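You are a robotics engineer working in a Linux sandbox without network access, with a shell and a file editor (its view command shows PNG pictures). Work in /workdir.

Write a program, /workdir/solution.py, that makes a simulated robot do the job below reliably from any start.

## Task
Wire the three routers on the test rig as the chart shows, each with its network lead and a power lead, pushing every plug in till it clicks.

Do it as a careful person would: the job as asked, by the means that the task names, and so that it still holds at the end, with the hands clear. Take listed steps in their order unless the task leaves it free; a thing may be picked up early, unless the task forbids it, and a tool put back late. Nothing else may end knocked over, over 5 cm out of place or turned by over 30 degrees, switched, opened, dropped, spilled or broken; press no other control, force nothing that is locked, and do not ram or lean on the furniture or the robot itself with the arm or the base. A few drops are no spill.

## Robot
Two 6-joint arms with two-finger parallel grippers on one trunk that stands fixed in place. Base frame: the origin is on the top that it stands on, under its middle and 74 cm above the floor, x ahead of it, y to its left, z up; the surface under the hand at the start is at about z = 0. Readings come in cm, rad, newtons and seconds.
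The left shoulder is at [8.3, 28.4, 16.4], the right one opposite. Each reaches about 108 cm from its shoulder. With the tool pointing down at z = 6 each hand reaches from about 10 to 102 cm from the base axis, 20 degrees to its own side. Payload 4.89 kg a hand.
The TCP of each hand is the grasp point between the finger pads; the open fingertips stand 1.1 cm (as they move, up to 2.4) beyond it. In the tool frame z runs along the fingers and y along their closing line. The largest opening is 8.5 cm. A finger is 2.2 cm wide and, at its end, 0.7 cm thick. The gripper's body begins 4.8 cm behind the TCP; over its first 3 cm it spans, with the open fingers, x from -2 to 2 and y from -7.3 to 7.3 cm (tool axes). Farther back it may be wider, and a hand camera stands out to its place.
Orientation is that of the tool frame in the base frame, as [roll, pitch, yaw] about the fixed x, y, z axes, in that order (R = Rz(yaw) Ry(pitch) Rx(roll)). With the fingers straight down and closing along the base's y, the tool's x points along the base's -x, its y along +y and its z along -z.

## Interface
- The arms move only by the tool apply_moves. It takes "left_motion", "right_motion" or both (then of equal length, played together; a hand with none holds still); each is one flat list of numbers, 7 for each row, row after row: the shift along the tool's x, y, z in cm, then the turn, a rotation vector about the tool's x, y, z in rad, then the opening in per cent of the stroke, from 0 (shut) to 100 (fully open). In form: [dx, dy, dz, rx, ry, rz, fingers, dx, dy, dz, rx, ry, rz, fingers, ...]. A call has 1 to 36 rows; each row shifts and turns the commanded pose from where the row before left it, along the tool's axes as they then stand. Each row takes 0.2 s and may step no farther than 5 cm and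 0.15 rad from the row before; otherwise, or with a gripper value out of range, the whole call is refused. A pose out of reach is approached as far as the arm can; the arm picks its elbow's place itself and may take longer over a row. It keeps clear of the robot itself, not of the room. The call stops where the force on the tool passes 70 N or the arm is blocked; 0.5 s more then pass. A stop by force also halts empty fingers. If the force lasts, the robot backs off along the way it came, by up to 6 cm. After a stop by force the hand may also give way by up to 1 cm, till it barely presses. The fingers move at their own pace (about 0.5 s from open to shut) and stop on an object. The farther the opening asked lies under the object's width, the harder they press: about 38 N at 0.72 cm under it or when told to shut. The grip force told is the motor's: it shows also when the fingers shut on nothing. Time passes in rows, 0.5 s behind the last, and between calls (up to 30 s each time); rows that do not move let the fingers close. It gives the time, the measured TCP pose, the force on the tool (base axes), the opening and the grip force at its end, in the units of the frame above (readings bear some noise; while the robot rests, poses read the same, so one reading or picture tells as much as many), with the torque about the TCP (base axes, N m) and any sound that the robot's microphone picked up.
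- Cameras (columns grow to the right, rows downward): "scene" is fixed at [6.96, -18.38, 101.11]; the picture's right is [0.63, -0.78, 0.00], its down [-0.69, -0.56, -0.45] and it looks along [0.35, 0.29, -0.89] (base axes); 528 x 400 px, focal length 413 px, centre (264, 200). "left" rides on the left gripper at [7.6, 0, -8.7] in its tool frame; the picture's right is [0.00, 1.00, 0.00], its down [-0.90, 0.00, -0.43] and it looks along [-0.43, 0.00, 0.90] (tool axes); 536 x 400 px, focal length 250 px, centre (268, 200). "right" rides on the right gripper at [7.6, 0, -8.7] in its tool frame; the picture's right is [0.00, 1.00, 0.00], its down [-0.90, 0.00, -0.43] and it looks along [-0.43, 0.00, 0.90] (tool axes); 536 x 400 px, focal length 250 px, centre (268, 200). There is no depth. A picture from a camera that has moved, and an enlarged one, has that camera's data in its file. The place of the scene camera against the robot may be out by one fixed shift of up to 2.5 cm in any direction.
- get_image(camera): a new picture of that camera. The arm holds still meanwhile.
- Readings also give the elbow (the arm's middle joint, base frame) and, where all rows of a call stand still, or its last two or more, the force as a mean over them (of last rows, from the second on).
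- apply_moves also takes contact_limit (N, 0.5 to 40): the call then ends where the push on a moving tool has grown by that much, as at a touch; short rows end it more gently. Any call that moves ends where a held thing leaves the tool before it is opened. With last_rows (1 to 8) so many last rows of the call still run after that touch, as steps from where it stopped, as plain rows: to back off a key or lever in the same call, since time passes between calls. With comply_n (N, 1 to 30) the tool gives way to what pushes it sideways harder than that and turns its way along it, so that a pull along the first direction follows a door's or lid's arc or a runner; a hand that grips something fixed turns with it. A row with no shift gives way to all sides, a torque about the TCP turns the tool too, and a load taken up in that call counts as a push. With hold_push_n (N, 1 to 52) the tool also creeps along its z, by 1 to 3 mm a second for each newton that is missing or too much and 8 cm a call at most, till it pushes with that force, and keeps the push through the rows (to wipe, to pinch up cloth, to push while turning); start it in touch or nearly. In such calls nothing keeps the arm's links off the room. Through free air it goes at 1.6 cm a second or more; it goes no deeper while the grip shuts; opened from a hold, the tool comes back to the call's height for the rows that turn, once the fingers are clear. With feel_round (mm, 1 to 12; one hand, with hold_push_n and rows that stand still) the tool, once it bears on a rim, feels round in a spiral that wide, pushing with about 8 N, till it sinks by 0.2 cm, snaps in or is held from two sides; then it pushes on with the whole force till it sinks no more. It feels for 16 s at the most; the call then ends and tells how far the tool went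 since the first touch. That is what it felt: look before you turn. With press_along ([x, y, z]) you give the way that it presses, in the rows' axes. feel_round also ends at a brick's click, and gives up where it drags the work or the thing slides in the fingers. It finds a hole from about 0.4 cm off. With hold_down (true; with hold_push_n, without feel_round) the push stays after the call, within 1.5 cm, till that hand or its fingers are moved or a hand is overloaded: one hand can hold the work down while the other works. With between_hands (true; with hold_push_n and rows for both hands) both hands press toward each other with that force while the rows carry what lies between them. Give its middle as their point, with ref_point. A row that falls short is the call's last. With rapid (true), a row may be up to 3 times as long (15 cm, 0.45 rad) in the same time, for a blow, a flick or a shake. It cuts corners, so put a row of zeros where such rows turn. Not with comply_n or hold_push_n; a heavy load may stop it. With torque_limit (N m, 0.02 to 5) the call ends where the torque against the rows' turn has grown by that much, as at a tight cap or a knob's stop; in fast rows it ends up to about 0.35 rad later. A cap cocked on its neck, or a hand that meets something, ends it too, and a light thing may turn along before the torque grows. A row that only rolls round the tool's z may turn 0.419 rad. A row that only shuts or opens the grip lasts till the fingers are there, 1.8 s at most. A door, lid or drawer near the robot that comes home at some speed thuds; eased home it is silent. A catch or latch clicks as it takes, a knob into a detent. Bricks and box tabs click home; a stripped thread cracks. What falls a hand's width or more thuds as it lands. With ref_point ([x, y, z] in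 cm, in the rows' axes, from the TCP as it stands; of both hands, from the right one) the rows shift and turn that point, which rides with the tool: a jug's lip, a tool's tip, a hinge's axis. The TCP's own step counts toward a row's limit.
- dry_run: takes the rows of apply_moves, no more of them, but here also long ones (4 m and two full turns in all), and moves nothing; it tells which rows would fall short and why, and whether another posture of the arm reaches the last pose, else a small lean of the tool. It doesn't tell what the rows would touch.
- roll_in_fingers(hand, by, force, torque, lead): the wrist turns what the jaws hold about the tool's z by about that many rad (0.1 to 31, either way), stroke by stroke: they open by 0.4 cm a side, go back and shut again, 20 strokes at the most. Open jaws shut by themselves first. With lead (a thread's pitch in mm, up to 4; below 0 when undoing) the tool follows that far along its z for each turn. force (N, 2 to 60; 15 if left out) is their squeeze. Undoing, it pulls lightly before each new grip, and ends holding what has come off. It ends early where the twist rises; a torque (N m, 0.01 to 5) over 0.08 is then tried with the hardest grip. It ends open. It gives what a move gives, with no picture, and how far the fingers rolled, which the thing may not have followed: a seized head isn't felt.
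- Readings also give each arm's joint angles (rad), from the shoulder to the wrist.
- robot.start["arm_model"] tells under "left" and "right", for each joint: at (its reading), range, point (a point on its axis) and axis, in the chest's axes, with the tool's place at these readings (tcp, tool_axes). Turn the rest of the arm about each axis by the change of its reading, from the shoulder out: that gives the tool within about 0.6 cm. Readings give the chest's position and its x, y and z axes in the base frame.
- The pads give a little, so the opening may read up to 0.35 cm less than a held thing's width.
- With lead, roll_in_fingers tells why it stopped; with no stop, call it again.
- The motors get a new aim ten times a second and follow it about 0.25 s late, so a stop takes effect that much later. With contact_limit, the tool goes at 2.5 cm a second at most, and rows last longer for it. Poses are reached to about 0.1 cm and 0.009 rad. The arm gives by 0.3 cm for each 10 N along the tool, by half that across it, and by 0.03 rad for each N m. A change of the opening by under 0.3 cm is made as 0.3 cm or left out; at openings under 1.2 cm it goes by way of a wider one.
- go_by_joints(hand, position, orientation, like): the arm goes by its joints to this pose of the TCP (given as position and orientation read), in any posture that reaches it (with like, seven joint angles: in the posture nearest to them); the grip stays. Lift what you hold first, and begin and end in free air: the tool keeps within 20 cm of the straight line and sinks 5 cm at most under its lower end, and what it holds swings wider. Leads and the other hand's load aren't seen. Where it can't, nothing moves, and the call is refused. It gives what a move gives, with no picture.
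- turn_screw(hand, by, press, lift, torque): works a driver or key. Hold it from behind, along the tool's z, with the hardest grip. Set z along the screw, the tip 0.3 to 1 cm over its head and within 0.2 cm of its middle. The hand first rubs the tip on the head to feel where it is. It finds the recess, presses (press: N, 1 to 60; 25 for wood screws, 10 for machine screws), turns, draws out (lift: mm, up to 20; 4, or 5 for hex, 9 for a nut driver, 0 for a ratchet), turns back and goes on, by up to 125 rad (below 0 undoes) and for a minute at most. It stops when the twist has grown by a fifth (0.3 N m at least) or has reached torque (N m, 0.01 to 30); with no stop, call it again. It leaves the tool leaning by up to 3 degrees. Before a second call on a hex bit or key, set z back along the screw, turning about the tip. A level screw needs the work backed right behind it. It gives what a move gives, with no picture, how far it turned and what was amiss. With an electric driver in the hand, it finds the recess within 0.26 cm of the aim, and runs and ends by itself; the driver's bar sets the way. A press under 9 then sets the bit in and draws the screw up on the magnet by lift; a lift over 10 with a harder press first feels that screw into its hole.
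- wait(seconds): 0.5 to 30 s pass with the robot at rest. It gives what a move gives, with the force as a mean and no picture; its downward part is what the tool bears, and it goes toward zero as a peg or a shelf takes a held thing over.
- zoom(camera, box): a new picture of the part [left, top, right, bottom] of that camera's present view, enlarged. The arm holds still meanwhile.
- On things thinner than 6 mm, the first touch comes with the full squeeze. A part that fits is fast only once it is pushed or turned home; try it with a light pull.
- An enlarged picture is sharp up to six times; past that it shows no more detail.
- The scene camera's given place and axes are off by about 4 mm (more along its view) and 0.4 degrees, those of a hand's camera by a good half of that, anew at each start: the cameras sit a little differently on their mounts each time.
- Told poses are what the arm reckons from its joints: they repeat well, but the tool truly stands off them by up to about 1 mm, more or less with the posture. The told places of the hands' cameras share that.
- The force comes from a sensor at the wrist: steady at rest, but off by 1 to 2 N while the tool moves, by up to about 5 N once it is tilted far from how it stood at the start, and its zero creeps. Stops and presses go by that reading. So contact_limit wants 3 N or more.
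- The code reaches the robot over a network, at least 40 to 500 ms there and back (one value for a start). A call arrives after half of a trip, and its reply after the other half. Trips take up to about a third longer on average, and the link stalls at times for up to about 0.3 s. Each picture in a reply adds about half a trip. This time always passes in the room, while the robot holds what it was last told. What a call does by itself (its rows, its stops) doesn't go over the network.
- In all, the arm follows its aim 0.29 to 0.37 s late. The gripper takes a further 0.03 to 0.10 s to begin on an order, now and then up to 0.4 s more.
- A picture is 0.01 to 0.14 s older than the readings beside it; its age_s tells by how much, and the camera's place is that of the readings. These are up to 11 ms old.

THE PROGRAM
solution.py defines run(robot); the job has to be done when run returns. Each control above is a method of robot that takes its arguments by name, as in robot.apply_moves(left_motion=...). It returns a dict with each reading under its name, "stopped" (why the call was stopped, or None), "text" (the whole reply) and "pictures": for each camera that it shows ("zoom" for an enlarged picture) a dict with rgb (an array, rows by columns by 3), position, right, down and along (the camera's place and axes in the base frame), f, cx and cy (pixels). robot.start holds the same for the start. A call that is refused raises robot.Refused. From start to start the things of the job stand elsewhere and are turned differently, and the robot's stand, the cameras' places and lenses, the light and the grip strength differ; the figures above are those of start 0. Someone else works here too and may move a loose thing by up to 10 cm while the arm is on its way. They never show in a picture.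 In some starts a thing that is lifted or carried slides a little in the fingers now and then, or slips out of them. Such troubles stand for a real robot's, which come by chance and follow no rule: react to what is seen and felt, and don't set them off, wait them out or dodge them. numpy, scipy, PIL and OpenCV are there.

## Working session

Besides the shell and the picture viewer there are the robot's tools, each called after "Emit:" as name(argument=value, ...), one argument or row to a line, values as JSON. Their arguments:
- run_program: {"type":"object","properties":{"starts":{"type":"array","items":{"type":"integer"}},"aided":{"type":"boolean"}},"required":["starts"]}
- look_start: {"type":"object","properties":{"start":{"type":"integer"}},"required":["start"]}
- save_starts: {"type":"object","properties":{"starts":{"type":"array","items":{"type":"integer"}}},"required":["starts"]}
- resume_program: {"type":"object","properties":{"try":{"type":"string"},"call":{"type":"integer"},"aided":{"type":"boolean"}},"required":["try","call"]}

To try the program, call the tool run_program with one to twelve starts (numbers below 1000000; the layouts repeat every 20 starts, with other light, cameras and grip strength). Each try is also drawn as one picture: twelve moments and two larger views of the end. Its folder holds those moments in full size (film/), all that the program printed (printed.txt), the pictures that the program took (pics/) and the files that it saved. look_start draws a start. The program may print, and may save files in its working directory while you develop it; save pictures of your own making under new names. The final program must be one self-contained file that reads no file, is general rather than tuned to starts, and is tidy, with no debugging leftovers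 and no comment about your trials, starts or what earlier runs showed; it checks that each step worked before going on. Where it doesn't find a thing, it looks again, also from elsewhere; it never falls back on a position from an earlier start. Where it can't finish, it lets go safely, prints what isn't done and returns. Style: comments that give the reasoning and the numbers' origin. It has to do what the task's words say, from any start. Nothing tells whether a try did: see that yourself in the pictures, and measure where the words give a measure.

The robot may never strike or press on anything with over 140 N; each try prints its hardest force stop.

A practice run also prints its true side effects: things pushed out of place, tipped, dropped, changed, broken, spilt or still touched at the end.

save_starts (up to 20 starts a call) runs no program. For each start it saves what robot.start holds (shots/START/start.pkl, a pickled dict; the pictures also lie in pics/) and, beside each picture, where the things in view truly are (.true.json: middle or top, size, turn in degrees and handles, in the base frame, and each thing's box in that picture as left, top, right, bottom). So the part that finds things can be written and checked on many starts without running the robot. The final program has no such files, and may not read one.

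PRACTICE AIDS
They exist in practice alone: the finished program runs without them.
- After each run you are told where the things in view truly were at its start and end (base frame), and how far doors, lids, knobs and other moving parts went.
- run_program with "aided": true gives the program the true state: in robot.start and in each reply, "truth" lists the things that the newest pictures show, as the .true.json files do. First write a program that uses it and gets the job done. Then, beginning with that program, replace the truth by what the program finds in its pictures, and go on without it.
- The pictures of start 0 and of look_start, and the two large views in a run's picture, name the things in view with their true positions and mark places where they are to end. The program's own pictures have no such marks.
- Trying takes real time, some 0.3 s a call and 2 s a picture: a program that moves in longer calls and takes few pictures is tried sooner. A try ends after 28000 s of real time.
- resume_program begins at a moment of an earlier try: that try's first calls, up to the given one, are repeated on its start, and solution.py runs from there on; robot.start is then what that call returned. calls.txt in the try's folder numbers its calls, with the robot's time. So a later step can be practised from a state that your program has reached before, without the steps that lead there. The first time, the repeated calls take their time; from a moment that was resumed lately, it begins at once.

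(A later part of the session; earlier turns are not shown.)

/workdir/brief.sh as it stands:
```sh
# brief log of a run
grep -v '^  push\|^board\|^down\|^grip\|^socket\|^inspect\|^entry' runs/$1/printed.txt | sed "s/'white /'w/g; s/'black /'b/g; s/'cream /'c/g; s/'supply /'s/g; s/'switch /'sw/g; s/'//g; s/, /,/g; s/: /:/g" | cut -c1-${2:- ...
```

```bash
cd /workdir; sed -n 1,360p src/d_job.py
```

```text
# ---------------------------------------------------------------- the job
# Leads nearest the boxes go first, so that no plug has to come out from under a finished loop.
# The loop to the black router would hang right across the last lead, so it is closed after it.
ORDER = ["switch 1", "white WAN", "switch 2", "switch 3", "black WAN", "cream WAN",
         "white 12V", "supply A", "supply B", "cream 12V", "supply C", "black 12V"]
PATIENCE, MOST_TRIES = 8, 8       # an end waits for the others after so many tries
CHECK_GAP = 4.3         # between tip and box, where the held plug shows against the board
CARRY_HEIGHT = 9.0      # of a held plug: above the plugs that are in, and their cords
GRIP_BEHIND = 0.45      # behind the body's middle, so the fingers stay off the box at the end
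GRIP_DEPTH = 0.75       # only the fingers' thin ends fit between the plugs in the switch
WRIST = 27.0            # above the TCP; it is the wrist that cannot come close to an arm's base
LEANS = (0.0, 0.1, 0.2, 0.3, 0.45, 0.6)
TOUCH = 4.0             # the moving force sensor is off by 2 N
SNAG = 6.0              # a plug that is home comes out again at about 8 N
CLICK, HARDEST = 17.0, 20.0     # a straight plug clicks by the first; the rig slides past the second
ENTERED = 0.22          # a tip that meets the box reads 0.15 deep, as the pads give


class Unfinished(Exception):
    """The job cannot go on."""


@dataclass(eq=False)
class End:
    """One end of a lead, named by the socket it is meant for."""
    socket: str
    colour: str
    cord: float
    other: "End" = None
    seen: Pose = None       # where its plug lay when last seen
    found: bool = False     # did it show in the latest survey?
    stirred: bool = False   # has its lead been handled since then?
    plugged: bool = False
    tries: int = 0
    balks: int = 0          # times running that its plug was not found or could not be taken
    shifts: int = 0         # times that it was moved for another plug's sake

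    @property
    def kind(self):
        return kind_of(self.colour)

    def loop_depth(self):
        """How far out from the boxes the finished lead will hang, taken as half an ellipse."""
        span = SOCKETS[self.socket] - SOCKETS[self.other.socket]
        return BODY_HALF_LENGTH + RELIEF_END + np.sqrt(2 * (self.cord / np.pi) ** 2 - span ** 2 / 4)


def grip_on(plug, lean):
    """The hand's pose that holds this plug; leaning fingers stay higher, for their low corner."""
    depth = GRIP_DEPTH - max(0.0, FINGER_HALF_WIDTH * np.sin(lean) - 0.25)
    tips = plug * Pose(np.array([-GRIP_BEHIND, 0.0, PLUG_HEIGHT / 2 - depth]), 0.0, lean)
    return Pose(tips.world(FINGER_TIP * UP), plug.yaw, tips.pitch)


class Job:
    def __init__(self, robot):
        self.left, self.right = self.hands = Hand(robot, "left"), Hand(robot, "right")
        self.active = self.left
        self.rig = self.plan = None
        self.poor_pinches = []
        ends = {}
        for colour, cord, *sockets in CHART:
            first, second = (End(socket, colour, cord) for socket in sockets)
            first.other, second.other = second, first
            ends.update({first.socket: first, second.socket: second})
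        self.ends = [ends[socket] for socket in ORDER]

    # ------------------------------------------------------------ getting ready
    def other(self, hand):
        return self.right if hand is self.left else self.left

    def take(self, hand):
        """Clear the way for this hand."""
        self.other(hand).park()
        self.active = hand
        return hand

    def find_rig(self):
        views = []
        for hand, x, y in ((self.left, 31, 8), (self.right, 31, -14), (self.left, 38, 28),
                           (self.right, 38, -32), (self.left, 22, 0), (self.right, 45, -5)):
            self.take(hand).travel(Pose(np.array([x, y, 26.0]), 0.0, 0.45))
            views.append(hand.look())
            self.rig, routers = rough_rig(views)
            if routers == 3 or (routers == 2 and len(views) >= 4):
                return
        raise Unfinished("the rig was not found")

    def calibrate(self, hand):
        """Find how the camera really sits on the hand, from the sockets seen from six sides."""
        self.take(hand)
        for along in (4.0 + 4.0 * hand.sign, 14.0, -4.0):
            views = []
            for yaw, lean, back, above in ((0, 0.65, 10, 9), (0.75, 0.3, 8, 8), (0, 0, 3, 8),
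                                           (-0.75, 0.3, 8, 8), (0, 0.35, 9, 9), (0, 0, 9, 7.5)):
                at = np.array([0, along, SOCKET_HEIGHT + above]) - back * heading(yaw)
                hand.move(self.rig * Pose(at, yaw, lean))
                views.append(hand.look())
            rig = self.rig
            for names, reach in ((NETWORK_SOCKETS, 1.2), (NETWORK_SOCKETS, 0.6), (SOCKETS, 0.3)):
                rig, mount, agreeing = fit_rig(views, rig, names, reach, hand.mount)
            log(hand.side, agreeing, rig.at, np.degrees(rig.yaw), mount[:3], mount[3:] * 1000)
            if agreeing >= 28:
                self.rig, hand.mount = rig, mount
                return
        raise Unfinished("the sockets could not be made out")

    def get_ready(self):
        for hand in self.hands:
            hand.move(hand.pose.raised(hand.parked.at[2]))
        self.left.park()
        self.find_rig()
        for hand in self.hands[::-1]:
            self.calibrate(hand)

    # ------------------------------------------------------------ keeping track of the plugs
    def look_down(self, variant):
        """Map the board, each hand looking down on its half; variants look from elsewhere."""
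        back, aside, height = ((8, 19, 28), (12, 27, 30), (5, 15, 24))[variant % 3]
        views = []
        for hand in (self.active, self.other(self.active)):
            hand.opening = STROKE
            hand.travel(self.rig * Pose(np.array([-back, hand.sign * aside, height]), 0.0, -0.25))
            views.append(hand.look())
        fixtures = [seated_pose(self.rig, end.socket).world(corners((-1.6, 1.6), 1.0, 0.9))
                    for end in self.ends if end.plugged]
        fixtures += [hand.base + np.vstack([ring(z, 10.5, 10.5) for z in (0, 15)])[:, ::-1]
                     for hand in self.hands]
        self.plan = Plan(views, self.rig, fixtures)

    def survey(self, variant=0):
        """Find the loose plugs, and the rig again if it has been moved."""
        for _ in range(3):
            self.look_down(variant)
            board = self.plan.board()
            log("board", board.at, board.yaw * 100)
            if np.linalg.norm(board.at) < 0.7 and abs(board.yaw) < 0.02:
                break
            self.rig = self.rig * board
            for end in self.ends:
                end.stirred = True
        for colour in COLOURS:
            self.identify([end for end in self.ends if end.colour == colour and not end.plugged])

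    def joined(self, colour, cord, plugs):
        """Which of these plugs does a cord lead to which?"""
        links = np.zeros((len(plugs), len(plugs)), bool)
        for i, plug in enumerate(plugs):
            path, _ = self.plan.trace(colour, plug, cord + 1.5)
            for j, other in enumerate(plugs):
                last = other.local(path[-8:])
                arrives = np.hypot(last[:, 0] + RELIEF_END + 1, last[:, 1]).min() < 0.8
                if i != j and arrives and last[-1, 0] > last[0, 0] + 3:
                    links[i, j] = links[j, i] = True
        return links

    def identify(self, ends):
        """Share the plugs that show among the loose ends of one colour, in the likeliest way."""
        if not ends:
            return
        found = self.plan.plugs(ends[0].colour)[:len(ends) + 1]
        plugs = [pose for _, pose in found]
        slots = max(len(found) + 1, len(ends))      # those past the plugs stand for "not seen"
        cost = np.full((len(ends), slots), 3.0)
        for (k, end), (j, (score, plug)) in itertools.product(enumerate(ends), enumerate(found)):
            cost[k, j] = 4 * (1.2 - score)
            if end.seen is None:    # of like leads, the one nearest the boxes is begun first
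                turn = min(ORDER.index(end.socket), ORDER.index(end.other.socket))
                cost[k, j] += 0.004 * (turn - len(ORDER) / 2) * self.rig.local(plug.at)[0]
            else:
                moved = (np.log1p(distance(plug.at, end.seen.at) / 1.5)
                         + 0.5 * abs(wrapped(plug.yaw - end.seen.yaw)))
                cost[k, j] += (0.3 if end.stirred else 0.8) * moved
            if not self.within_cord(end, plug.at, end.cord + RELIEF_END + 1.0):
                cost[k, j] += 10
        choices = np.array(list(itertools.permutations(range(slots), len(ends))))
        totals = cost[np.arange(len(ends)), choices].sum(axis=1)
        if len(ends) > 2 or (len(ends) == 2 and ends[0].other is not ends[1]):
            links = np.zeros((slots, slots))
            links[:len(plugs), :len(plugs)] = self.joined(ends[0].colour, ends[0].cord, plugs)
            for a, b in itertools.combinations(range(len(ends)), 2):
                totals += (-3 if ends[a].other is ends[b] else 3) * links[choices[:, a], choices[:, b]]
        for end, j in zip(ends, choices[totals.argmin()]):
            end.found = j < len(plugs)
            if end.found:
                end.seen, end.stirred = plugs[j], False
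        for end in ends:    # the plug farther left goes to the socket farther left
            other = end.other
            if end.found and other in ends and other.found and (
                    (SOCKETS[end.socket] - SOCKETS[other.socket])
                    * (self.rig.local(end.seen.at) - self.rig.local(other.seen.at))[1] < 0):
                end.seen, other.seen = other.seen, end.seen

    # ------------------------------------------------------------ choosing places and grips
    def before_socket(self, end, held, gap):
        """The hand's pose that sets the held plug's tip this far before its socket."""
        at = np.array([-gap - end.kind.tip, SOCKETS[end.socket], SOCKET_HEIGHT])
        return self.rig * Pose(at) * held.inverse()

    def way(self, start, goal):
        """Out from under the boxes' fronts, then up, over and down.

        It goes forward before it goes sideways, as an arm cannot pass close by its own base.
        """
        back = max(0.0, self.rig.local(start.at)[0] + 5.0)
        clear = start.shifted(0.3 * UP - back * self.rig.axes[:, 0])
        height = CARRY_HEIGHT + FINGER_TIP
        up, over = clear.raised(height), goal.raised(height)
        at = np.array([max(up.at[0], over.at[0]), 0.7 * up.at[1] + 0.3 * over.at[1], height])
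        return [clear, up, Pose(at, (up.yaw + over.yaw) / 2, (up.pitch + over.pitch) / 2), over, goal]

    def shortfall(self, hand, points):
        """By how much a hand lacks easy reach: it needs 24 cm from its base, 31 from the other."""
        own, other = (distance(points[..., :2], h.base[:2]) for h in (hand, self.other(hand)))
        return np.maximum(np.maximum(25.5 - own, 32.0 - other), 0)

    def anchor(self, end):
        """Where the cord leaves this end's plug once that is home."""
        return seated_pose(self.rig, end.socket).world([-RELIEF_END, 0, 0])

    def within_cord(self, end, points, length):
        """Which points a piece of cord this long reaches from the other end, if that is in."""
        return (distance(points, self.anchor(end.other)) < length) | (not end.other.plugged)

    def spot_costs(self, end, points, yaws, crowding):
        """How poor these places are for this end's plug to lie and be picked up from."""
        covered = np.mean([self.plan.read(crowding, (points + x * heading(yaws))[None])[0]
                           for x in (-1.5, 0, 1.5)], axis=0)
        socket = socket_at(self.rig, end.socket)
        out_of_reach = np.min([self.shortfall(hand, points) + 0.5 * self.shortfall(hand, socket)
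                               for hand in self.hands], axis=0)
        cramped = np.maximum(self.rig.local(points)[:, 0] + 8.0, beyond_board(self.rig, points) + 2.0)
        return 12 * covered + 0.5 * out_of_reach + 0.5 * np.maximum(cramped, 0)

    def choose(self, end, leans, route):
        """A hand, the plug's pose and the least lean that take it along a route; or None.

        Leaning takes the wrist away from the arm's base. A plug that points at the robot can be
        approached by turning the wrist either way.
        """
        yaw = wrapped(end.seen.yaw)
        yaws = [yaw] + [yaw - 2 * np.pi * np.sign(yaw)] * int(abs(yaw) > 2.0)
        leftward = end.seen.at[1] + socket_at(self.rig, end.socket)[1] > 0
        for hand in self.hands if leftward else self.hands[::-1]:
            for lean, yaw in itertools.product(leans, yaws):
                plug = Pose(end.seen.at, yaw, end.seen.pitch)
                grip = grip_on(plug, lean)
                if self.shortfall(hand, grip.world(WRIST * UP)) > 5:
                    continue
                # The close look may put the plug a little nearer to the base.
                nearer = grip.shifted(0.7 * unit(hand.base - grip.at))
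                if self.take(hand).reaches(grip.raised(TRAVEL_HEIGHT), nearer,
                                           *route(grip, grip.inverse() * plug)):
                    return hand, plug, lean
        return None

    # ------------------------------------------------------------ moving a plug
    def look_closely(self, hand, end, plug, lean):
        """The plug's exact pose, from one side and from above it; None if it is not there."""
        hover = grip_on(plug, lean).shifted(7.0 * UP).raised(11.0)
        side = plug.axes[:, 1] * np.sign(plug.axes[:, 1] @ (plug.at - hand.base))
        if self.rig.local(plug.at + 9.0 * side)[0] > 2.0:     # the chart stands behind the boxes
            side = 0.6 * side
        silhouettes = []
        for pose in (hover.shifted(9.0 * side).raised(TRAVEL_HEIGHT), hover):
            if not hand.move(hand.pose.raised(pose.at[2]), pose) and pose is hover:
                hand.unwind()
                return None
            silhouettes.insert(0, Silhouette(hand.look(plug.at, 2.5), self.rig, end.colour, plug))
        closer, score = lying_pose(silhouettes, plug)
        _, reversed_score = lying_pose(silhouettes, Pose(plug.at, plug.yaw + np.pi))
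        share = min(silhouette.share(closer) for silhouette in silhouettes)
        log("close", end.socket, hand.side, lean, plug.at, plug.yaw, "->", closer.at, closer.yaw, closer.pitch, "score", score, reversed_score, share)
        return closer if score > reversed_score - 0.3 and share > 0.6 else None

    def grip(self, hand, end, plug, lean):
        """Come down on a plug and shut the fingers. Returns its pose in the hand, or None."""
        grip = grip_on(plug, lean)
        end.stirred = end.other.stirred = True
        if hand.move(grip.shifted(2.0 * UP), contact_limit=TOUCH):
            if hand.move(grip.shifted(0.5 * UP), shift=0.4, contact_limit=TOUCH):
                hand.move(grip, shift=0.25, contact_limit=TOUCH)
        log("down", hand.pose.at - grip.at, hand.force, hand.stopped)
        if distance(hand.pose.at, grip.at) < 0.3:
            hand.open_to(0.0)
            log("grip", hand.width, hand.force)
            if self.holds(hand, end):
                held = hand.pose.inverse() * plug
                return Pose(held.at * [1, 0, 1], 0.0, held.pitch)
        self.let_go(hand, max(hand.width, end.kind.width) + 0.6)
        return None

    def pick(self, hand, end, plug, lean):
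        """Look closely, then grip. Returns the plug's pose in the hand, or None."""
        hand.opening = end.kind.width + 1.1
        closer = self.look_closely(hand, end, plug, lean)
        if closer is None:
            end.balks += 1
            return None
        end.seen = closer
        held = self.grip(hand, end, closer, lean)
        # With something in the fingers' way, another look would not help.
        end.balks = 0 if held else end.balks + 2
        return held

    @staticmethod
    def let_go(hand, opening):
        hand.open_to(min(opening, STROKE))
        hand.move(hand.pose.raised(TRAVEL_HEIGHT - 4), contact_limit=SNAG)

    @staticmethod
    def holds(hand, end):
        return abs(hand.width - end.kind.width) < 0.17

    def carry(self, hand, end, held, goal):
        """Take the held plug to a pose. If its cord catches, put it back and return False."""
        start = hand.pose
        if hand.move(*self.way(start, goal), contact_limit=SNAG):
            return True
        log("CARRY ended", hand.stopped, hand.width, hand.force, self.rig.local(hand.pose.at), hand.pose.yaw)
        if self.holds(hand, end) and distance(hand.pose.at[:2], goal.at[:2]) > 1.0:
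            end.balks += 1
            hand.move(start.raised(hand.pose.at[2]), contact_limit=SNAG)
        self.set_down(hand, end, held)
        return False

    def lay_down(self, hand, end, held, wanted=None, insistence=0.05):
        """Set the held plug on a free part of the board: as wanted, or else before its socket."""
        wanted = wanted or self.rig * Pose(np.array([-10.0, SOCKETS[end.socket], LYING_HEIGHT]))
        spots = grid(self.rig.world([-22.5, -36.0, LYING_HEIGHT]), *self.rig.axes.T[:2],
                     (29, 145), 0.5).reshape(-1, 3)
        points = np.repeat(spots, 3, axis=0)
        yaws = np.tile(np.linspace(wanted.yaw, hand.pose.yaw, 3), len(spots))
        wrists = points + WRIST * np.sin(held.pitch) * heading(yaws)
        costs = (self.spot_costs(end, points, yaws, self.plan.crowding())
                 + insistence * (distance(points, wanted.at) + 5 * np.abs(yaws - wanted.yaw))
                 + self.shortfall(hand, wrists) + 100 * ~self.within_cord(end, points, end.cord - 2.0))
        for _ in range(10):
            best = costs.argmin()
            goal = (Pose(points[best], yaws[best]) * held.inverse()).shifted(1.0 * UP)
            if hand.reaches(*self.way(hand.pose, goal)):
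                log("lay down at", self.rig.local(points[best]), yaws[best], costs.min())
                if not self.carry(hand, end, held, goal):
                    return
                break
            costs[(distance(points, points[best]) < 4) & (yaws == yaws[best])] += 10
        self.set_down(hand, end, held)

    def set_down(self, hand, end, held):
        """Lower the plug where it is, till it touches, and only then let go."""
        if self.holds(hand, end):
            plug = hand.pose * held
            drop = plug.at[2] - lying_height(self.rig, plug.at) + 0.1
            hand.move(hand.pose.shifted(-drop * UP), shift=0.3, contact_limit=TOUCH)
        end.seen = hand.pose * held
        self.let_go(hand, end.kind.width + 1.0)

    # ------------------------------------------------------------ making room beforehand
```

```bash
cd /workdir; sed -n 361,700p src/d_job.py
```

```text
    def pull_needed(self, end):
        """How far a plug must be drawn after its lead till a slightly leaning hand reaches it."""
        pulls = np.arange(0.0, 25.0, 0.5)
        along = unit(end.other.seen.at - end.seen.at)
        lack = np.min([self.shortfall(hand, end.seen.at + np.outer(pulls + wrist, along))
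                       for hand in self.hands for wrist in (0.0, 6.0)], axis=0)
        return pulls[lack.argmin()]

    def hauls(self, first):
        """A plug too near an arm's base is drawn out by the other plug, while that is loose."""
        if first.other.plugged or not (first.found and first.other.found):
            return
        # Plugging the first end in may draw the second along by itself; the bend takes 3 cm.
        drawn = distance(self.anchor(first), first.other.seen.at) - first.cord - RELIEF_END + 3.0
        length = first.cord + 2 * RELIEF_END
        for stuck, pull in ((first, self.pull_needed(first)),
                            (first.other, self.pull_needed(first.other) - max(drawn, 0.0))):
            handle = stuck.other
            at = stuck.seen.at + (length + pull) * unit(handle.seen.at - stuck.seen.at)
            at = self.rig.world(np.clip(self.rig.local(at), [-22.5, -36.0, LYING_HEIGHT],
                                        [-8.5, 36.0, LYING_HEIGHT]))
            if pull > 3.5 and distance(at, stuck.seen.at) > length + 2.5:
                yield handle, Pose(at, bearing(at - stuck.seen.at)), 1.2

    def clearances(self, first):
        """A plug that would hook this lead's loop from below is moved out beyond it first."""
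        if first.other.plugged:
            return
        depth = first.loop_depth()
        closed = max(self.ends.index(first), self.ends.index(first.other))
        for end in self.ends[closed + 1:]:
            if end.plugged or not end.found:
                continue
            x, y, _ = self.rig.local(end.seen.at)
            crosses = any((SOCKETS[leg.socket] - y) * (SOCKETS[leg.socket] - SOCKETS[end.socket]) < 0
                          for leg in (first, first.other))
            if crosses and x > 1.0 - depth:
                yield from self.hauls(end)
                at = self.rig.world([-depth - 3.5, y, LYING_HEIGHT])
                yield end, Pose(at, end.seen.yaw), 0.4

    def make_room(self, first):
        """Move one plug for the sake of what is to come; False if there is no need or no way."""
        for end, wanted, insistence in itertools.chain(self.clearances(first), self.hauls(first)):
            if end.shifts >= 4:
                continue
            choice = self.choose(end, LEANS[:5], lambda grip, held: self.way(grip, wanted * held.inverse()))
            log("make room", end.socket, self.rig.local(wanted.at), wanted.yaw, bool(choice))
            if choice:
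                end.shifts += 1
                hand, plug, lean = choice
                held = self.pick(hand, end, plug, lean)
                if held:
                    self.lay_down(hand, end, held, wanted, insistence)
                return True
        return False

    # ------------------------------------------------------------ towing a plug by its cord
    def cord_of(self, end):
        """Points along the cord, from this end on, and how plainly each shows."""
        if end.found:
            return self.plan.trace(end.colour, end.seen, end.cord - 3.0)
        other = end.other
        if not (other.plugged or other.found):
            return np.zeros((0, 3)), np.zeros(0)
        start = seated_pose(self.rig, other.socket) if other.plugged else other.seen
        path, shown = self.plan.trace(end.colour, start, end.cord - 1.0)
        return path[::-1], shown[::-1]

    def tows(self, end):
        """Ways to tow a plug to a better place, the best first: hand, pinch and where to pull to."""
        path, shown = self.cord_of(end)
        if len(path) == 0:
            return []
        crowding = self.plan.crowding(spared=path[:1] + np.vstack(
            [np.outer([6, 3], path[0] - path[1]), path - path[0]]))
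        plug = path[0] + RELIEF_END * unit(path[0] - path[2])
        turns, pulls = (a.ravel() for a in np.meshgrid(np.arange(-1.2, 1.3, 0.3), np.arange(5, 22, 2)))
        finger_room = np.array([(x, y * side, 0) for x in np.linspace(-2.4, 2.4, 9)
                                for y in (0.7, 1.0, 1.3, 1.6) for side in (-1, 1)])
        ways = []
        for i in range(3, len(path) - 10, 2):
            pinch = Pose(path[i], bearing(path[i - 2] - path[i + 2]))
            if (shown[i - 2:i + 3].mean() < 0.4 or self.rig.local(pinch.at)[0] > -5.0
                    or beyond_board(self.rig, pinch.at) > -0.5):
                continue
            yaws = pinch.yaw + turns
            goals = pinch.at - pulls[:, None] * heading(yaws)
            # The plug trails after the fingers as on a string.
            trail = unit(plug - goals)
            spots = goals + distance(plug, pinch.at) * trail
            costs = (self.spot_costs(end, spots, bearing(trail), crowding)
                     + 0.03 * pulls + 0.4 * np.abs(turns) + 0.02 * i
                     + 20 * self.plan.clutter(pinch.world(finger_room)[None]).mean()
                     + 2 * (shown[:i] < 0.15).mean() * end.found
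                     + 3 * sum(distance(pinch.at, at) < 2.5 for at in self.poor_pinches)
                     + 100 * ((self.rig.local(goals)[:, 0] > -6.0) | (beyond_board(self.rig, goals) > 0))
                     + 100 * ~self.within_cord(end, goals, end.cord - 0.7 * i - 2.0))
            for hand in self.hands:
                total = costs + self.shortfall(hand, pinch.at) + self.shortfall(hand, goals)
                k = total.argmin()
                ways.append((total[k], hand, pinch, Pose(goals[k], yaws[k])))
        return [way[1:] for way in sorted(ways, key=lambda way: way[0]) if way[0] < 50]

    def tow(self, end):
        """Draw a plug out by its cord: it lies too near an arm's base, or under another cord."""
        for hand, pinch, goal in self.tows(end)[:8]:
            half_turns = np.pi * np.round(pinch.yaw / np.pi)    # a cord is the same either way round
            down = Pose(np.r_[pinch.at[:2], BOARD_TOP + FINGER_TIP], pinch.yaw - half_turns)
            there = Pose(np.r_[goal.at[:2], down.at[2]], goal.yaw - half_turns)
            lifted = [pose.shifted(1.6 * UP) for pose in (down, there)]    # over lying plugs
            if self.take(hand).reaches(down.raised(TRAVEL_HEIGHT), down, *lifted):
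                break
        else:
            end.balks = 0       # the plug itself is tried again
            return
        log("TOW", end.socket, hand.side, self.rig.local(down.at), down.yaw, "->", self.rig.local(there.at), there.yaw)
        hand.opening = 1.9
        if hand.travel(down.raised(11.5)) and hand.move(down.shifted(0.7 * UP), contact_limit=TOUCH):
            hand.move(down.shifted(0.05 * UP), shift=0.15, contact_limit=TOUCH)
            hand.open_to(0.0)
        log("  pinch", hand.pose.at - down.at, hand.width, hand.force)
        if 0.1 < hand.width < 0.45:     # one cord, squeezed, and no more
            end.stirred = end.other.stirred = True
            start = hand.pose
            hand.move(*lifted, there.shifted(0.6 * UP), contact_limit=SNAG)
            log("  towed", hand.pose.at - there.at, hand.width, hand.force, hand.stopped)
            if end.seen is not None:
                end.seen = end.seen.shifted(0.8 * (hand.pose.at - start.at) * [1, 1, 0])
            end.balks = 0
        else:
            self.poor_pinches.append(pinch.at)
        self.let_go(hand, max(hand.width, 0.6) + 1.0)

    # ------------------------------------------------------------ plugging in
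    def measure_held(self, hand, end, held, tip_ahead):
        near = hand.pose * held
        silhouette = Silhouette(hand.look(near.at, 3.0), self.rig, end.colour, near, dimmest=0.8)
        return held_pose(silhouette, held, tip_ahead)

    @staticmethod
    def can_go_home(held):
        """Held like this, would the plug be home before the fingers meet the box?"""
        seated = Pose(np.array([-BODY_HALF_LENGTH, 0.0, 0.0])) * held.inverse()
        edge = seated.world([[FINGER_HALF_WIDTH, 0, z - FINGER_TIP] for z in (0.0, 3.6)])
        return edge[:, 0].max() < -0.05 and seated.pitch < 0.5

    def find_socket(self, hand, name):
        """Correct the rig's place by this socket or, if it is too dark, by the nearest spare one."""
        spare = min((s for s in SOCKETS if s not in ORDER), key=lambda s: abs(SOCKETS[s] - SOCKETS[name]))
        for socket in (name, spare):
            view = hand.look(socket_at(self.rig, socket), 3.5)
            for reach in (0.4, 0.8):
                pixel = socket_pixel(view, self.rig, socket, reach)
                if pixel is not None:
                    ray = view.axes @ np.r_[(pixel - view.centre) / view.f, 1.0]
                    seen = view.at + ray * (SOCKET_HEIGHT - view.at[2]) / ray[2]
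                    log("socket", socket, seen - socket_at(self.rig, socket))
                    self.rig = self.rig.shifted(seen - socket_at(self.rig, socket))
                    return True
            log("SOCKET not seen", socket)
        return False

    def depth(self, hand, end, held):
        """How far the held plug's tip is beyond the front of the box."""
        return self.rig.local((hand.pose * held).world([end.kind.tip, 0, 0]))[0]

    def nudge(self, hand, forward):
        return hand.play(hand.rows([hand.pose.shifted(forward * self.rig.axes[:, 0])]))

    def push_home(self, hand, end, held):
        """Raise the push in small steps till the plug clicks.

        A plug that is 2 degrees out of line wedges, so one that resists is rocked up and down
        about its nose rather than pushed harder.
        """
        nose = held * Pose(np.array([end.kind.tip - 0.4, 0.0, 0.0]))
        tilts = [0.04, -0.08, 0.12, -0.16, 0.08]
        start = self.depth(hand, end, held)
        for _ in range(30):
            push, depth = -hand.force @ self.rig.axes[:, 0], self.depth(hand, end, held)
            if (hand.snapped or not self.holds(hand, end) or depth > start + 1.4
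                    or (push > 13 and depth < ENTERED) or (push > HARDEST and not tilts)):
                break
            if push > CLICK and tilts:
                rocked = hand.pose * nose * Pose(np.zeros(3), 0.0, tilts.pop(0)) * nose.inverse()
                hand.play(hand.rows([rocked], turn=0.02))
            else:
                self.nudge(hand, 0.25 if push < 8 else 0.1)
            log("  push", self.depth(hand, end, held), hand.force, hand.pose.pitch, hand.snapped)
        # Ease off: the arm gives 0.03 cm for each newton, and would spring forward if let go.
        self.nudge(hand, 0.03 * (hand.force @ self.rig.axes[:, 0]))
        return hand.snapped

    def release(self, hand, end):
        """Let go of a plug in its socket; the switch leaves less room between its plugs."""
        self.let_go(hand, end.kind.width + (0.4 if "switch" in end.socket else 0.7))

    def insert(self, hand, end, gripped):
        """Carry the held plug to its socket and plug it in; failing that, lay it down again."""
        held, tip_ahead = gripped, None
        if not self.carry(hand, end, held, self.before_socket(end, held, CHECK_GAP)):
            return
        for attempt in range(3):
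            if not self.holds(hand, end):
                break
            held = self.measure_held(hand, end, gripped, tip_ahead)
            if not (self.can_go_home(held)
                    and hand.move(self.before_socket(end, held, 2.0), contact_limit=SNAG)):
                log("BADLY held or stopped", hand.stopped)
                break
            # A socket that does not show has been moved, unless a new survey has borne it out.
            if not self.find_socket(hand, end.socket) and end.tries < 2:
                break
            for gap in (1.1, 0.5):
                hand.move(self.before_socket(end, held, gap), contact_limit=TOUCH)
            hand.snapped = False
            hand.move(self.before_socket(end, held, BODY_HALF_LENGTH - end.kind.tip), shift=0.1,
                      contact_limit=11.0)
            touched = self.depth(hand, end, held)
            log("entry", touched, hand.force, self.rig.local((hand.pose * held).world([end.kind.tip, 0, 0])) - [0, SOCKETS[end.socket], SOCKET_HEIGHT], hand.width)
            if attempt > 0 and touched < ENTERED and self.holds(hand, end):
                hand.play(hand.still(3), hold_push_n=12, feel_round=6, press_along=[-1, 0, 0])
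                log("FELT", self.depth(hand, end, held), hand.force, hand.snapped, hand.stopped)
            if self.push_home(hand, end, held):
                log("PLUGGED", end.socket, self.depth(hand, end, held), hand.force)
                self.release(hand, end)
                end.plugged = True
                return
            log("NO CLICK")
            if touched < -0.05:     # the tip met the box early, so it stands out farther than it looked
                tip_ahead = gripped.local(held.world([end.kind.tip, 0, 0]))[0] - touched + 0.15
            hand.move(self.before_socket(end, held, 0.5), shift=0.3)
            hand.move(self.before_socket(end, held, CHECK_GAP), contact_limit=SNAG)
        if self.holds(hand, end):
            self.lay_down(hand, end, held)
        else:
            self.set_down(hand, end, held)

    def inspect(self, end):
        """See that a plug is still home, as a later lead may have tugged at it."""
        seated = seated_pose(self.rig, end.socket)
        hand = self.take(self.left if seated.at[1] > 0 else self.right)
        hand.opening = STROKE
        hand.travel(self.rig * Pose(np.array([-4.0, SOCKETS[end.socket], 14.0]), 0.0, -0.2))
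        view = hand.look(seated.at, 3.0)
        silhouette = Silhouette(view, self.rig, end.colour, seated, dimmest=0.8)
        plug = max((seated.shifted(-out * self.rig.axes[:, 0]) for out in np.arange(-0.3, 1.3, 0.05)),
                   key=silhouette.score)
        log("inspect", end.socket, seated.local(plug.at)[0], silhouette.score(plug), silhouette.score(seated), silhouette.share(plug))
        if silhouette.share(plug) < 0.5:
            end.plugged = socket_pixel(view, self.rig, end.socket, 0.4) is None
        elif seated.local(plug.at)[0] < -0.3:     # the last 0.4 cm is the click
            hand.opening = end.kind.width + 0.5
            hand.travel(grip_on(plug, 0.0).raised(12.0))
            held = self.grip(hand, end, plug, 0.0)
            if held:
                hand.snapped = False
                self.push_home(hand, end, held)
                self.release(hand, end)

    # ------------------------------------------------------------ one step after another
    def advance(self, end):
        """Look the board over and do the next thing that brings this end nearer its socket."""
        self.survey(end.tries if end.balks else 0)
        log("survey", end.socket, end.tries, end.balks, {e.socket: (*self.rig.local(e.seen.at)[:2].round(1).tolist(), round(np.degrees(e.seen.yaw))) if e.found else None for e in self.ends if not e.plugged})
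        if self.make_room(end):
            return
        end.tries += 1
        if not end.found and not end.balks:
            end.balks = 1
            return

        def to_socket(grip, held):
            return [*self.way(grip, self.before_socket(end, held, CHECK_GAP)),
                    self.before_socket(end, held, -2.0)]

        # A grip that does not get to the socket serves to lay the plug where a better one does.
        for leans, route, deliver in ((LEANS[:4], to_socket, self.insert),
                                      (LEANS, lambda grip, held: [], self.lay_down)):
            choice = end.found and end.balks < 2 and self.choose(end, leans, route)
            if choice:
                hand, plug, lean = choice
                held = self.pick(hand, end, plug, lean)
                if held:
                    deliver(hand, end, held)
                return
        self.tow(end)

    def waiting(self):
        return [end for end in self.ends if not end.plugged and end.tries < MOST_TRIES]

    def wire(self):
        while self.waiting():
            while self.waiting():
                self.advance(min(self.waiting(), key=lambda end: end.tries // PATIENCE))
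            self.survey()
            for end in sorted(self.ends, key=lambda end: SOCKETS[end.socket]):
                if end.plugged:
                    self.inspect(end)

    def withdraw(self):
        """Set down whatever is still held, and take both hands clear."""
        for hand in (self.active, self.other(self.active)):
            if hand.opening == 0:
                low = BOARD_TOP + FINGER_TIP + PLUG_HEIGHT - GRIP_DEPTH
                hand.move(hand.pose.shifted((low - hand.pose.at[2]) * UP), shift=0.3, contact_limit=TOUCH)
                self.let_go(hand, hand.width + 0.7)
            hand.park()


def log(*things):
    def short(t):
        if isinstance(t, (float, np.floating)):
            return f"{t:.2f}"
        if isinstance(t, np.ndarray) or (isinstance(t, list) and t and isinstance(t[0], float)):
            return "[" + " ".join(f"{v:.2f}" for v in t) + "]"
        return str(t)
    print(*map(short, things))


def run(robot):
    job = Job(robot)
    try:
        job.get_ready()
        job.wire()
    except (Unfinished, robot.Refused) as trouble:
        print("Stopped early:", trouble)
    job.withdraw()
    loose = [end.socket for end in job.ends if not end.plugged]
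    print("Not plugged in: " + ", ".join(loose) if loose else "All twelve plugs are home.")
```

```bash
cd /workdir; ls runs/024_start6 runs/024_start6/film | head -40; sh brief.sh 024_start6 200 | grep -v '^survey'
```

```text
runs/024_start6:
calls.txt
film
film.png
pics
printed.txt
solution.py

runs/024_start6/film:
00_0s.png
01_38s.png
02_76s.png
03_111s.png
04_176s.png
05_249s.png
06_350s.png
07_485s.png
08_678s.png
09_799s.png
10_938s.png
11_1063s.png
right 53 [44.95 -14.04 0.00] -0.04 [-0.19 0.05 -0.21] [-3.97 0.48 2.07]
left 47 [44.93 -14.19 0.00] -0.12 [0.07 0.12 0.20] [0.01 1.58 0.46]
make room switch 3 [-19.41 29.57 2.00] 1.57 True
close switch 3 left 0.00 [32.04 15.41 2.00] 1.57 -> [31.96 15.43 1.95] 1.57 0.00 score 15.46 8.69 0.99
lay down at [-19.50 29.50 2.00] 1.57 0.22
close switch 1 right 0.00 [38.55 -17.92 2.00] -1.57 -> [38.50 -18.22 2.19] -1.57 0.00 score 12.56 7.07 0.94
   raw held [-0.02 0.10 -0.11 0.00]
PLUGGED switch 1 1.18 [-2.20 -0.80 1.80]
close white WAN left 0.00 [38.28 20.34 2.00] 0.35 -> [38.16 20.19 2.14] 0.35 0.00 score 15.16 8.83 0.98
   raw held [-0.05 -0.00 -0.07 0.03]
PLUGGED white WAN 1.23 [-1.20 0.20 -0.20]
close switch 2 right 0.00 [35.09 -2.68 2.00] 1.57 -> [35.09 -2.53 2.04] 1.57 0.00 score 14.80 8.95 0.96
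   raw held [-0.03 0.11 -0.01 0.02]
PLUGGED switch 2 1.27 [-1.10 0.70 -0.20]
close switch 3 left 0.00 [25.27 15.58 2.00] 1.57 -> [25.37 15.42 2.27] 1.57 -0.12 score 15.46 8.80 0.98
   raw held [-0.03 0.00 -0.09 0.04]
PLUGGED switch 3 1.19 [-1.80 0.30 -1.00]
close black WAN right 0.00 [33.50 -27.62 2.00] -1.40 -> [33.61 -27.70 2.17] -1.41 0.00 score 13.86 8.17 0.96
   raw held [0.01 0.11 -0.10 0.02]
PLUGGED black WAN 1.20 [-1.00 0.30 -1.30]
close cream WAN right 0.00 [32.54 -43.79 2.00] -1.40 -> [32.59 -43.92 2.01] -1.44 0.00 score 13.43 7.55 0.99
   raw held [0.02 0.07 0.11 0.00]
PLUGGED cream WAN 1.23 [-1.40 -0.30 0.10]
close white 12V left 0.00 [28.91 16.73 2.00] 1.57 -> [28.76 16.92 2.04] 1.57 0.00 score 11.61 7.78 0.80
   raw held [-0.01 0.00 -0.05 0.02]
PLUGGED white 12V 0.98 [-1.20 -0.50 -0.20]
close supply A right 0.00 [32.53 -33.60 2.00] -1.31 -> [32.49 -33.49 2.10] -1.32 0.00 score 10.77 7.53 0.87
   raw held [0.11 0.08 -0.15 0.02]
PLUGGED supply A 0.97 [-1.40 -0.20 -0.40]
make room black 12V [-19.42 34.93 2.00] 1.57 True
close black 12V right 0.00 [25.66 6.90 2.00] 1.57 -> [25.51 7.00 2.02] 1.57 0.00 score 10.00 6.43 0.60
lay down at [-19.00 34.50 2.00] 1.57 3.28
close supply B right 0.20 [25.73 -31.65 2.00] -1.57 -> [25.65 -31.68 1.99] -1.59 0.00 score 10.81 7.43 0.87
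   raw held [0.32 0.08 -0.28 0.08]
PLUGGED supply B 1.22 [-0.50 4.70 -8.70]
make room supply C [-22.50 36.00 2.00] 1.57 True
close supply C right 0.10 [21.92 13.31 2.00] 1.66 -> [21.61 13.98 1.99] 1.64 0.00 score 6.67 3.79 0.48
make room supply C [-22.50 36.00 2.00] 1.57 True
close supply C right 0.10 [21.77 13.76 2.00] 1.66 -> [21.63 13.93 2.04] 1.64 0.00 score 6.51 3.62 0.45
make room supply C [-22.50 36.00 2.00] 1.57 True
close supply C right 0.10 [21.77 13.31 2.00] 1.66 -> [21.62 13.95 2.01] 1.64 0.00 score 6.59 4.03 0.48
make room supply C [-22.50 36.00 2.00] 1.57 True
close supply C right 0.10 [21.77 13.76 2.00] 1.66 -> [21.66 13.92 2.06] 1.64 0.00 score 6.61 3.65 0.45
TOW cream 12V right [-22.34 -7.21 3.80] 1.44 -> [-20.41 7.67 3.80] 1.44
  pinch [-0.05 -0.01 0.07] 0.28 [-0.90 -0.80 0.10]
  towed [0.06 -0.02 0.63] 0.25 [0.00 0.40 0.20] None
close cream 12V right 0.00 [23.04 -23.60 2.00] -1.75 -> [23.05 -23.56 2.00] -1.72 0.00 score 11.55 8.58 0.87
   raw held [0.38 0.16 -0.49 0.11]
PLUGGED cream 12V 1.43 [3.50 1.40 -9.30]
TOW supply C right [-17.75 -0.51 3.80] -1.48 -> [-19.63 -9.31 3.80] -1.78
  pinch [0.04 0.05 0.06] 0.28 [-1.40 -0.40 0.30]
  towed [-0.02 -0.04 0.66] 0.20 [-0.90 0.50 0.30] None
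close supply C right 0.00 [26.63 -13.04 2.00] 1.48 -> [26.42 -13.08 1.98] 1.48 0.00 score 9.15 6.22 0.70
   raw held [-0.04 0.05 -0.01 -0.01]
PLUGGED supply C 1.00 [-1.10 -0.60 -1.00]
close black 12V right 0.00 [26.38 14.48 2.00] 1.66 -> [26.25 14.58 2.02] 1.64 0.00 score 9.71 6.39 0.60
close black 12V right 0.00 [26.37 14.51 2.00] 1.66 -> [26.21 14.64 1.93] 1.64 0.00 score 9.67 6.27 0.60
   raw held [0.27 0.16 -0.57 0.15]
NO CLICK
   raw held [-0.07 0.09 -0.01 0.02]
PLUGGED black 12V 0.97 [-0.90 -0.60 -0.90]
All twelve plugs are home.
```

```bash
cd /workdir; sh brief.sh 024_start8 200 | grep -v '^survey'; echo; for s in 0 1 7 13; do echo == $s; sh brief.sh 024_start$s 160 | grep  'UNWIND\|TOW\|CARRY\|NO CLICK\|SOCKET\|BADLY\|FELT\|make room\|lay down'; done
```

```text
right 56 [44.76 -9.06 0.00] -1.32 [0.27 0.11 -0.46] [0.30 2.94 -4.12]
left 49 [44.72 -9.07 0.00] -1.28 [0.08 -0.10 -0.37] [1.22 3.37 -1.53]
make room switch 3 [-19.41 29.42 2.00] 1.57 True
close switch 3 left 0.00 [32.43 20.63 2.00] 1.57 -> [32.33 20.74 1.95] 1.56 0.00 score 14.59 6.95 0.99
lay down at [-19.50 29.50 2.00] 1.57 0.21
close switch 1 right 0.00 [38.12 -12.97 2.00] -1.57 -> [38.17 -13.12 1.96] -1.60 0.00 score 13.34 7.22 0.97
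   raw held [0.00 0.07 0.02 0.02]
PLUGGED switch 1 1.25 [-4.60 1.90 0.90]
close white WAN left 0.00 [38.53 25.76 2.00] 0.35 -> [38.47 25.77 2.09] 0.38 0.00 score 14.61 8.22 0.98
   raw held [0.04 0.04 -0.02 0.06]
PLUGGED white WAN 1.13 [-0.80 0.50 0.00]
close switch 2 left 0.00 [35.15 2.60 2.00] 1.57 -> [35.18 2.69 1.95] 1.56 0.00 score 14.71 8.80 0.96
   raw held [0.03 0.02 -0.01 0.04]
PLUGGED switch 2 1.25 [-2.60 -1.50 -1.90]
close switch 3 left 0.00 [25.83 21.08 2.00] 1.57 -> [25.78 20.91 2.12] 1.56 -0.12 score 14.53 7.52 0.98
   raw held [-0.00 0.04 0.00 0.06]
PLUGGED switch 3 1.17 [-0.10 -0.10 -2.80]
close black WAN right 0.00 [33.10 -22.12 2.00] -1.40 -> [33.14 -22.37 1.94] -1.43 0.00 score 13.91 8.42 0.97
   raw held [0.10 0.07 -0.05 0.04]
PLUGGED black WAN 1.38 [-1.00 0.20 -0.20]
close cream WAN right 0.00 [31.70 -38.53 2.00] -1.40 -> [31.71 -38.60 1.89] -1.44 0.00 score 13.97 7.97 0.99
   raw held [0.02 0.06 0.07 0.01]
PLUGGED cream WAN 1.26 [-0.80 1.00 0.00]
close white 12V left 0.00 [29.24 22.36 2.00] 1.57 -> [29.19 22.31 1.95] 1.54 0.00 score 11.39 8.20 0.90
   raw held [0.13 0.06 0.00 0.01]
PLUGGED white 12V 1.01 [-1.30 0.30 0.30]
close supply A right 0.00 [31.74 -28.37 2.00] -1.40 -> [31.83 -28.17 2.11] -1.35 0.00 score 11.26 8.34 0.90
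   raw held [0.13 0.11 -0.19 0.06]
PLUGGED supply A 1.02 [-0.40 3.90 0.30]
make room black 12V [-19.57 30.78 2.00] 1.55 True
close black 12V right 0.00 [25.69 12.43 2.00] 1.57 -> [25.71 12.43 1.85] 1.56 0.00 score 12.44 9.01 0.88
lay down at [-19.50 30.50 2.00] 1.55 4.19
close supply B right 0.20 [24.89 -30.30 2.00] -1.57 -> [24.89 -30.39 1.88] -1.60 0.00 score 11.19 7.97 0.88
   raw held [0.56 0.07 -0.42 0.13]
NO CLICK
   raw held [0.11 0.11 0.00 0.03]
PLUGGED supply B 1.02 [-0.90 0.60 0.40]
make room supply C [-22.50 32.96 2.00] 1.55 True
close supply C right 0.45 [22.86 19.38 2.00] 1.57 -> [22.84 19.41 2.00] 1.57 0.00 score 11.06 8.52 0.87
lay down at [-22.50 33.00 2.00] 1.55 0.90
close cream 12V right 0.20 [22.12 -27.69 2.00] -1.57 -> [22.05 -27.64 2.04] -1.59 0.00 score 11.92 8.85 0.90
   raw held [0.46 0.07 -0.41 0.11]
SOCKET not seen cream 12V
SOCKET not seen cream LAN2
lay down at [-9.00 -34.50 2.00] -0.02 0.05
close cream 12V right 0.00 [34.78 -43.38 2.00] -0.09 -> [34.75 -43.37 1.96] -0.07 0.00 score 10.72 7.63 0.90
   raw held [0.16 0.08 -0.16 0.04]
PLUGGED cream 12V 1.18 [0.80 3.20 -3.70]
close supply C right 0.00 [25.04 0.62 2.00] 1.57 -> [25.04 0.54 1.93] 1.60 0.00 score 12.50 8.80 0.88
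   raw held [0.10 0.08 -0.07 0.04]
SOCKET not seen supply C
SOCKET not seen cream LAN1
lay down at [-9.50 -18.50 2.00] -0.02 0.07
close supply C right 0.00 [34.74 -27.38 2.00] -0.09 -> [34.83 -27.23 2.00] -0.04 0.00 score 10.63 7.71 0.89
   raw held [0.13 0.09 -0.16 0.00]
PLUGGED supply C 1.06 [-0.40 -0.20 -0.10]
close black 12V left 0.00 [25.93 19.45 2.00] 1.57 -> [25.78 19.52 1.96] 1.60 0.00 score 11.97 8.43 0.86
   raw held [0.15 0.04 -0.14 0.04]
PLUGGED black 12V 1.08 [-0.40 0.10 -3.30]
All twelve plugs are home.

== 0
make room switch 3 [-19.41 29.57 2.00] 1.57 True
lay down at [-18.50 28.50 2.00] 1.57 2.73
== 1
make room switch 3 [-19.41 29.57 2.00] 1.57 True
lay down at [-18.50 27.00 2.00] 1.57 2.14
TOW white WAN left [-11.68 31.43 3.80] 0.64 -> [-16.82 24.04 3.80] 0.94
TOW white WAN left [-14.23 15.71 3.80] 0.13 -> [-6.14 11.76 3.80] -0.47
lay down at [-8.50 -29.00 2.00] -0.88 0.35
make room black 12V [-18.55 28.93 2.00] 1.54 True
lay down at [-18.00 28.00 2.00] 1.54 2.35
lay down at [-8.50 -33.50 2.00] -1.57 0.66
== 7
make room switch 3 [-19.41 29.42 2.00] 1.57 True
lay down at [-19.00 28.00 2.00] 1.57 1.56
CARRY ended stopped in row 1 (right hand):the force on the tool changed by as much as was asked; the commanded pose now lies on the rows line,as far along as th
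== 13
make room switch 3 [-12.95 36.00 2.00] 1.58 True
lay down at [-13.00 36.00 2.00] 1.58 0.10
make room switch 3 [-19.41 36.00 2.00] 1.57 True
lay down at [-18.50 34.00 2.00] 1.57 1.03
lay down at [-8.50 -30.50 2.00] -1.55 0.47
make room white 12V [-16.09 35.08 2.00] 1.58 True
lay down at [-16.00 35.00 2.00] 1.58 0.56
make room black 12V [-19.23 36.00 2.00] 1.58 True
lay down at [-19.00 36.00 2.00] 1.58 1.16
lay down at [-10.00 -15.50 2.00] -0.77 0.20
make room supply C [-22.41 36.00 2.00] 1.58 True
lay down at [-22.00 35.00 2.00] 1.58 2.63
lay down at [-9.00 -34.50 2.00] -1.57 0.47
```

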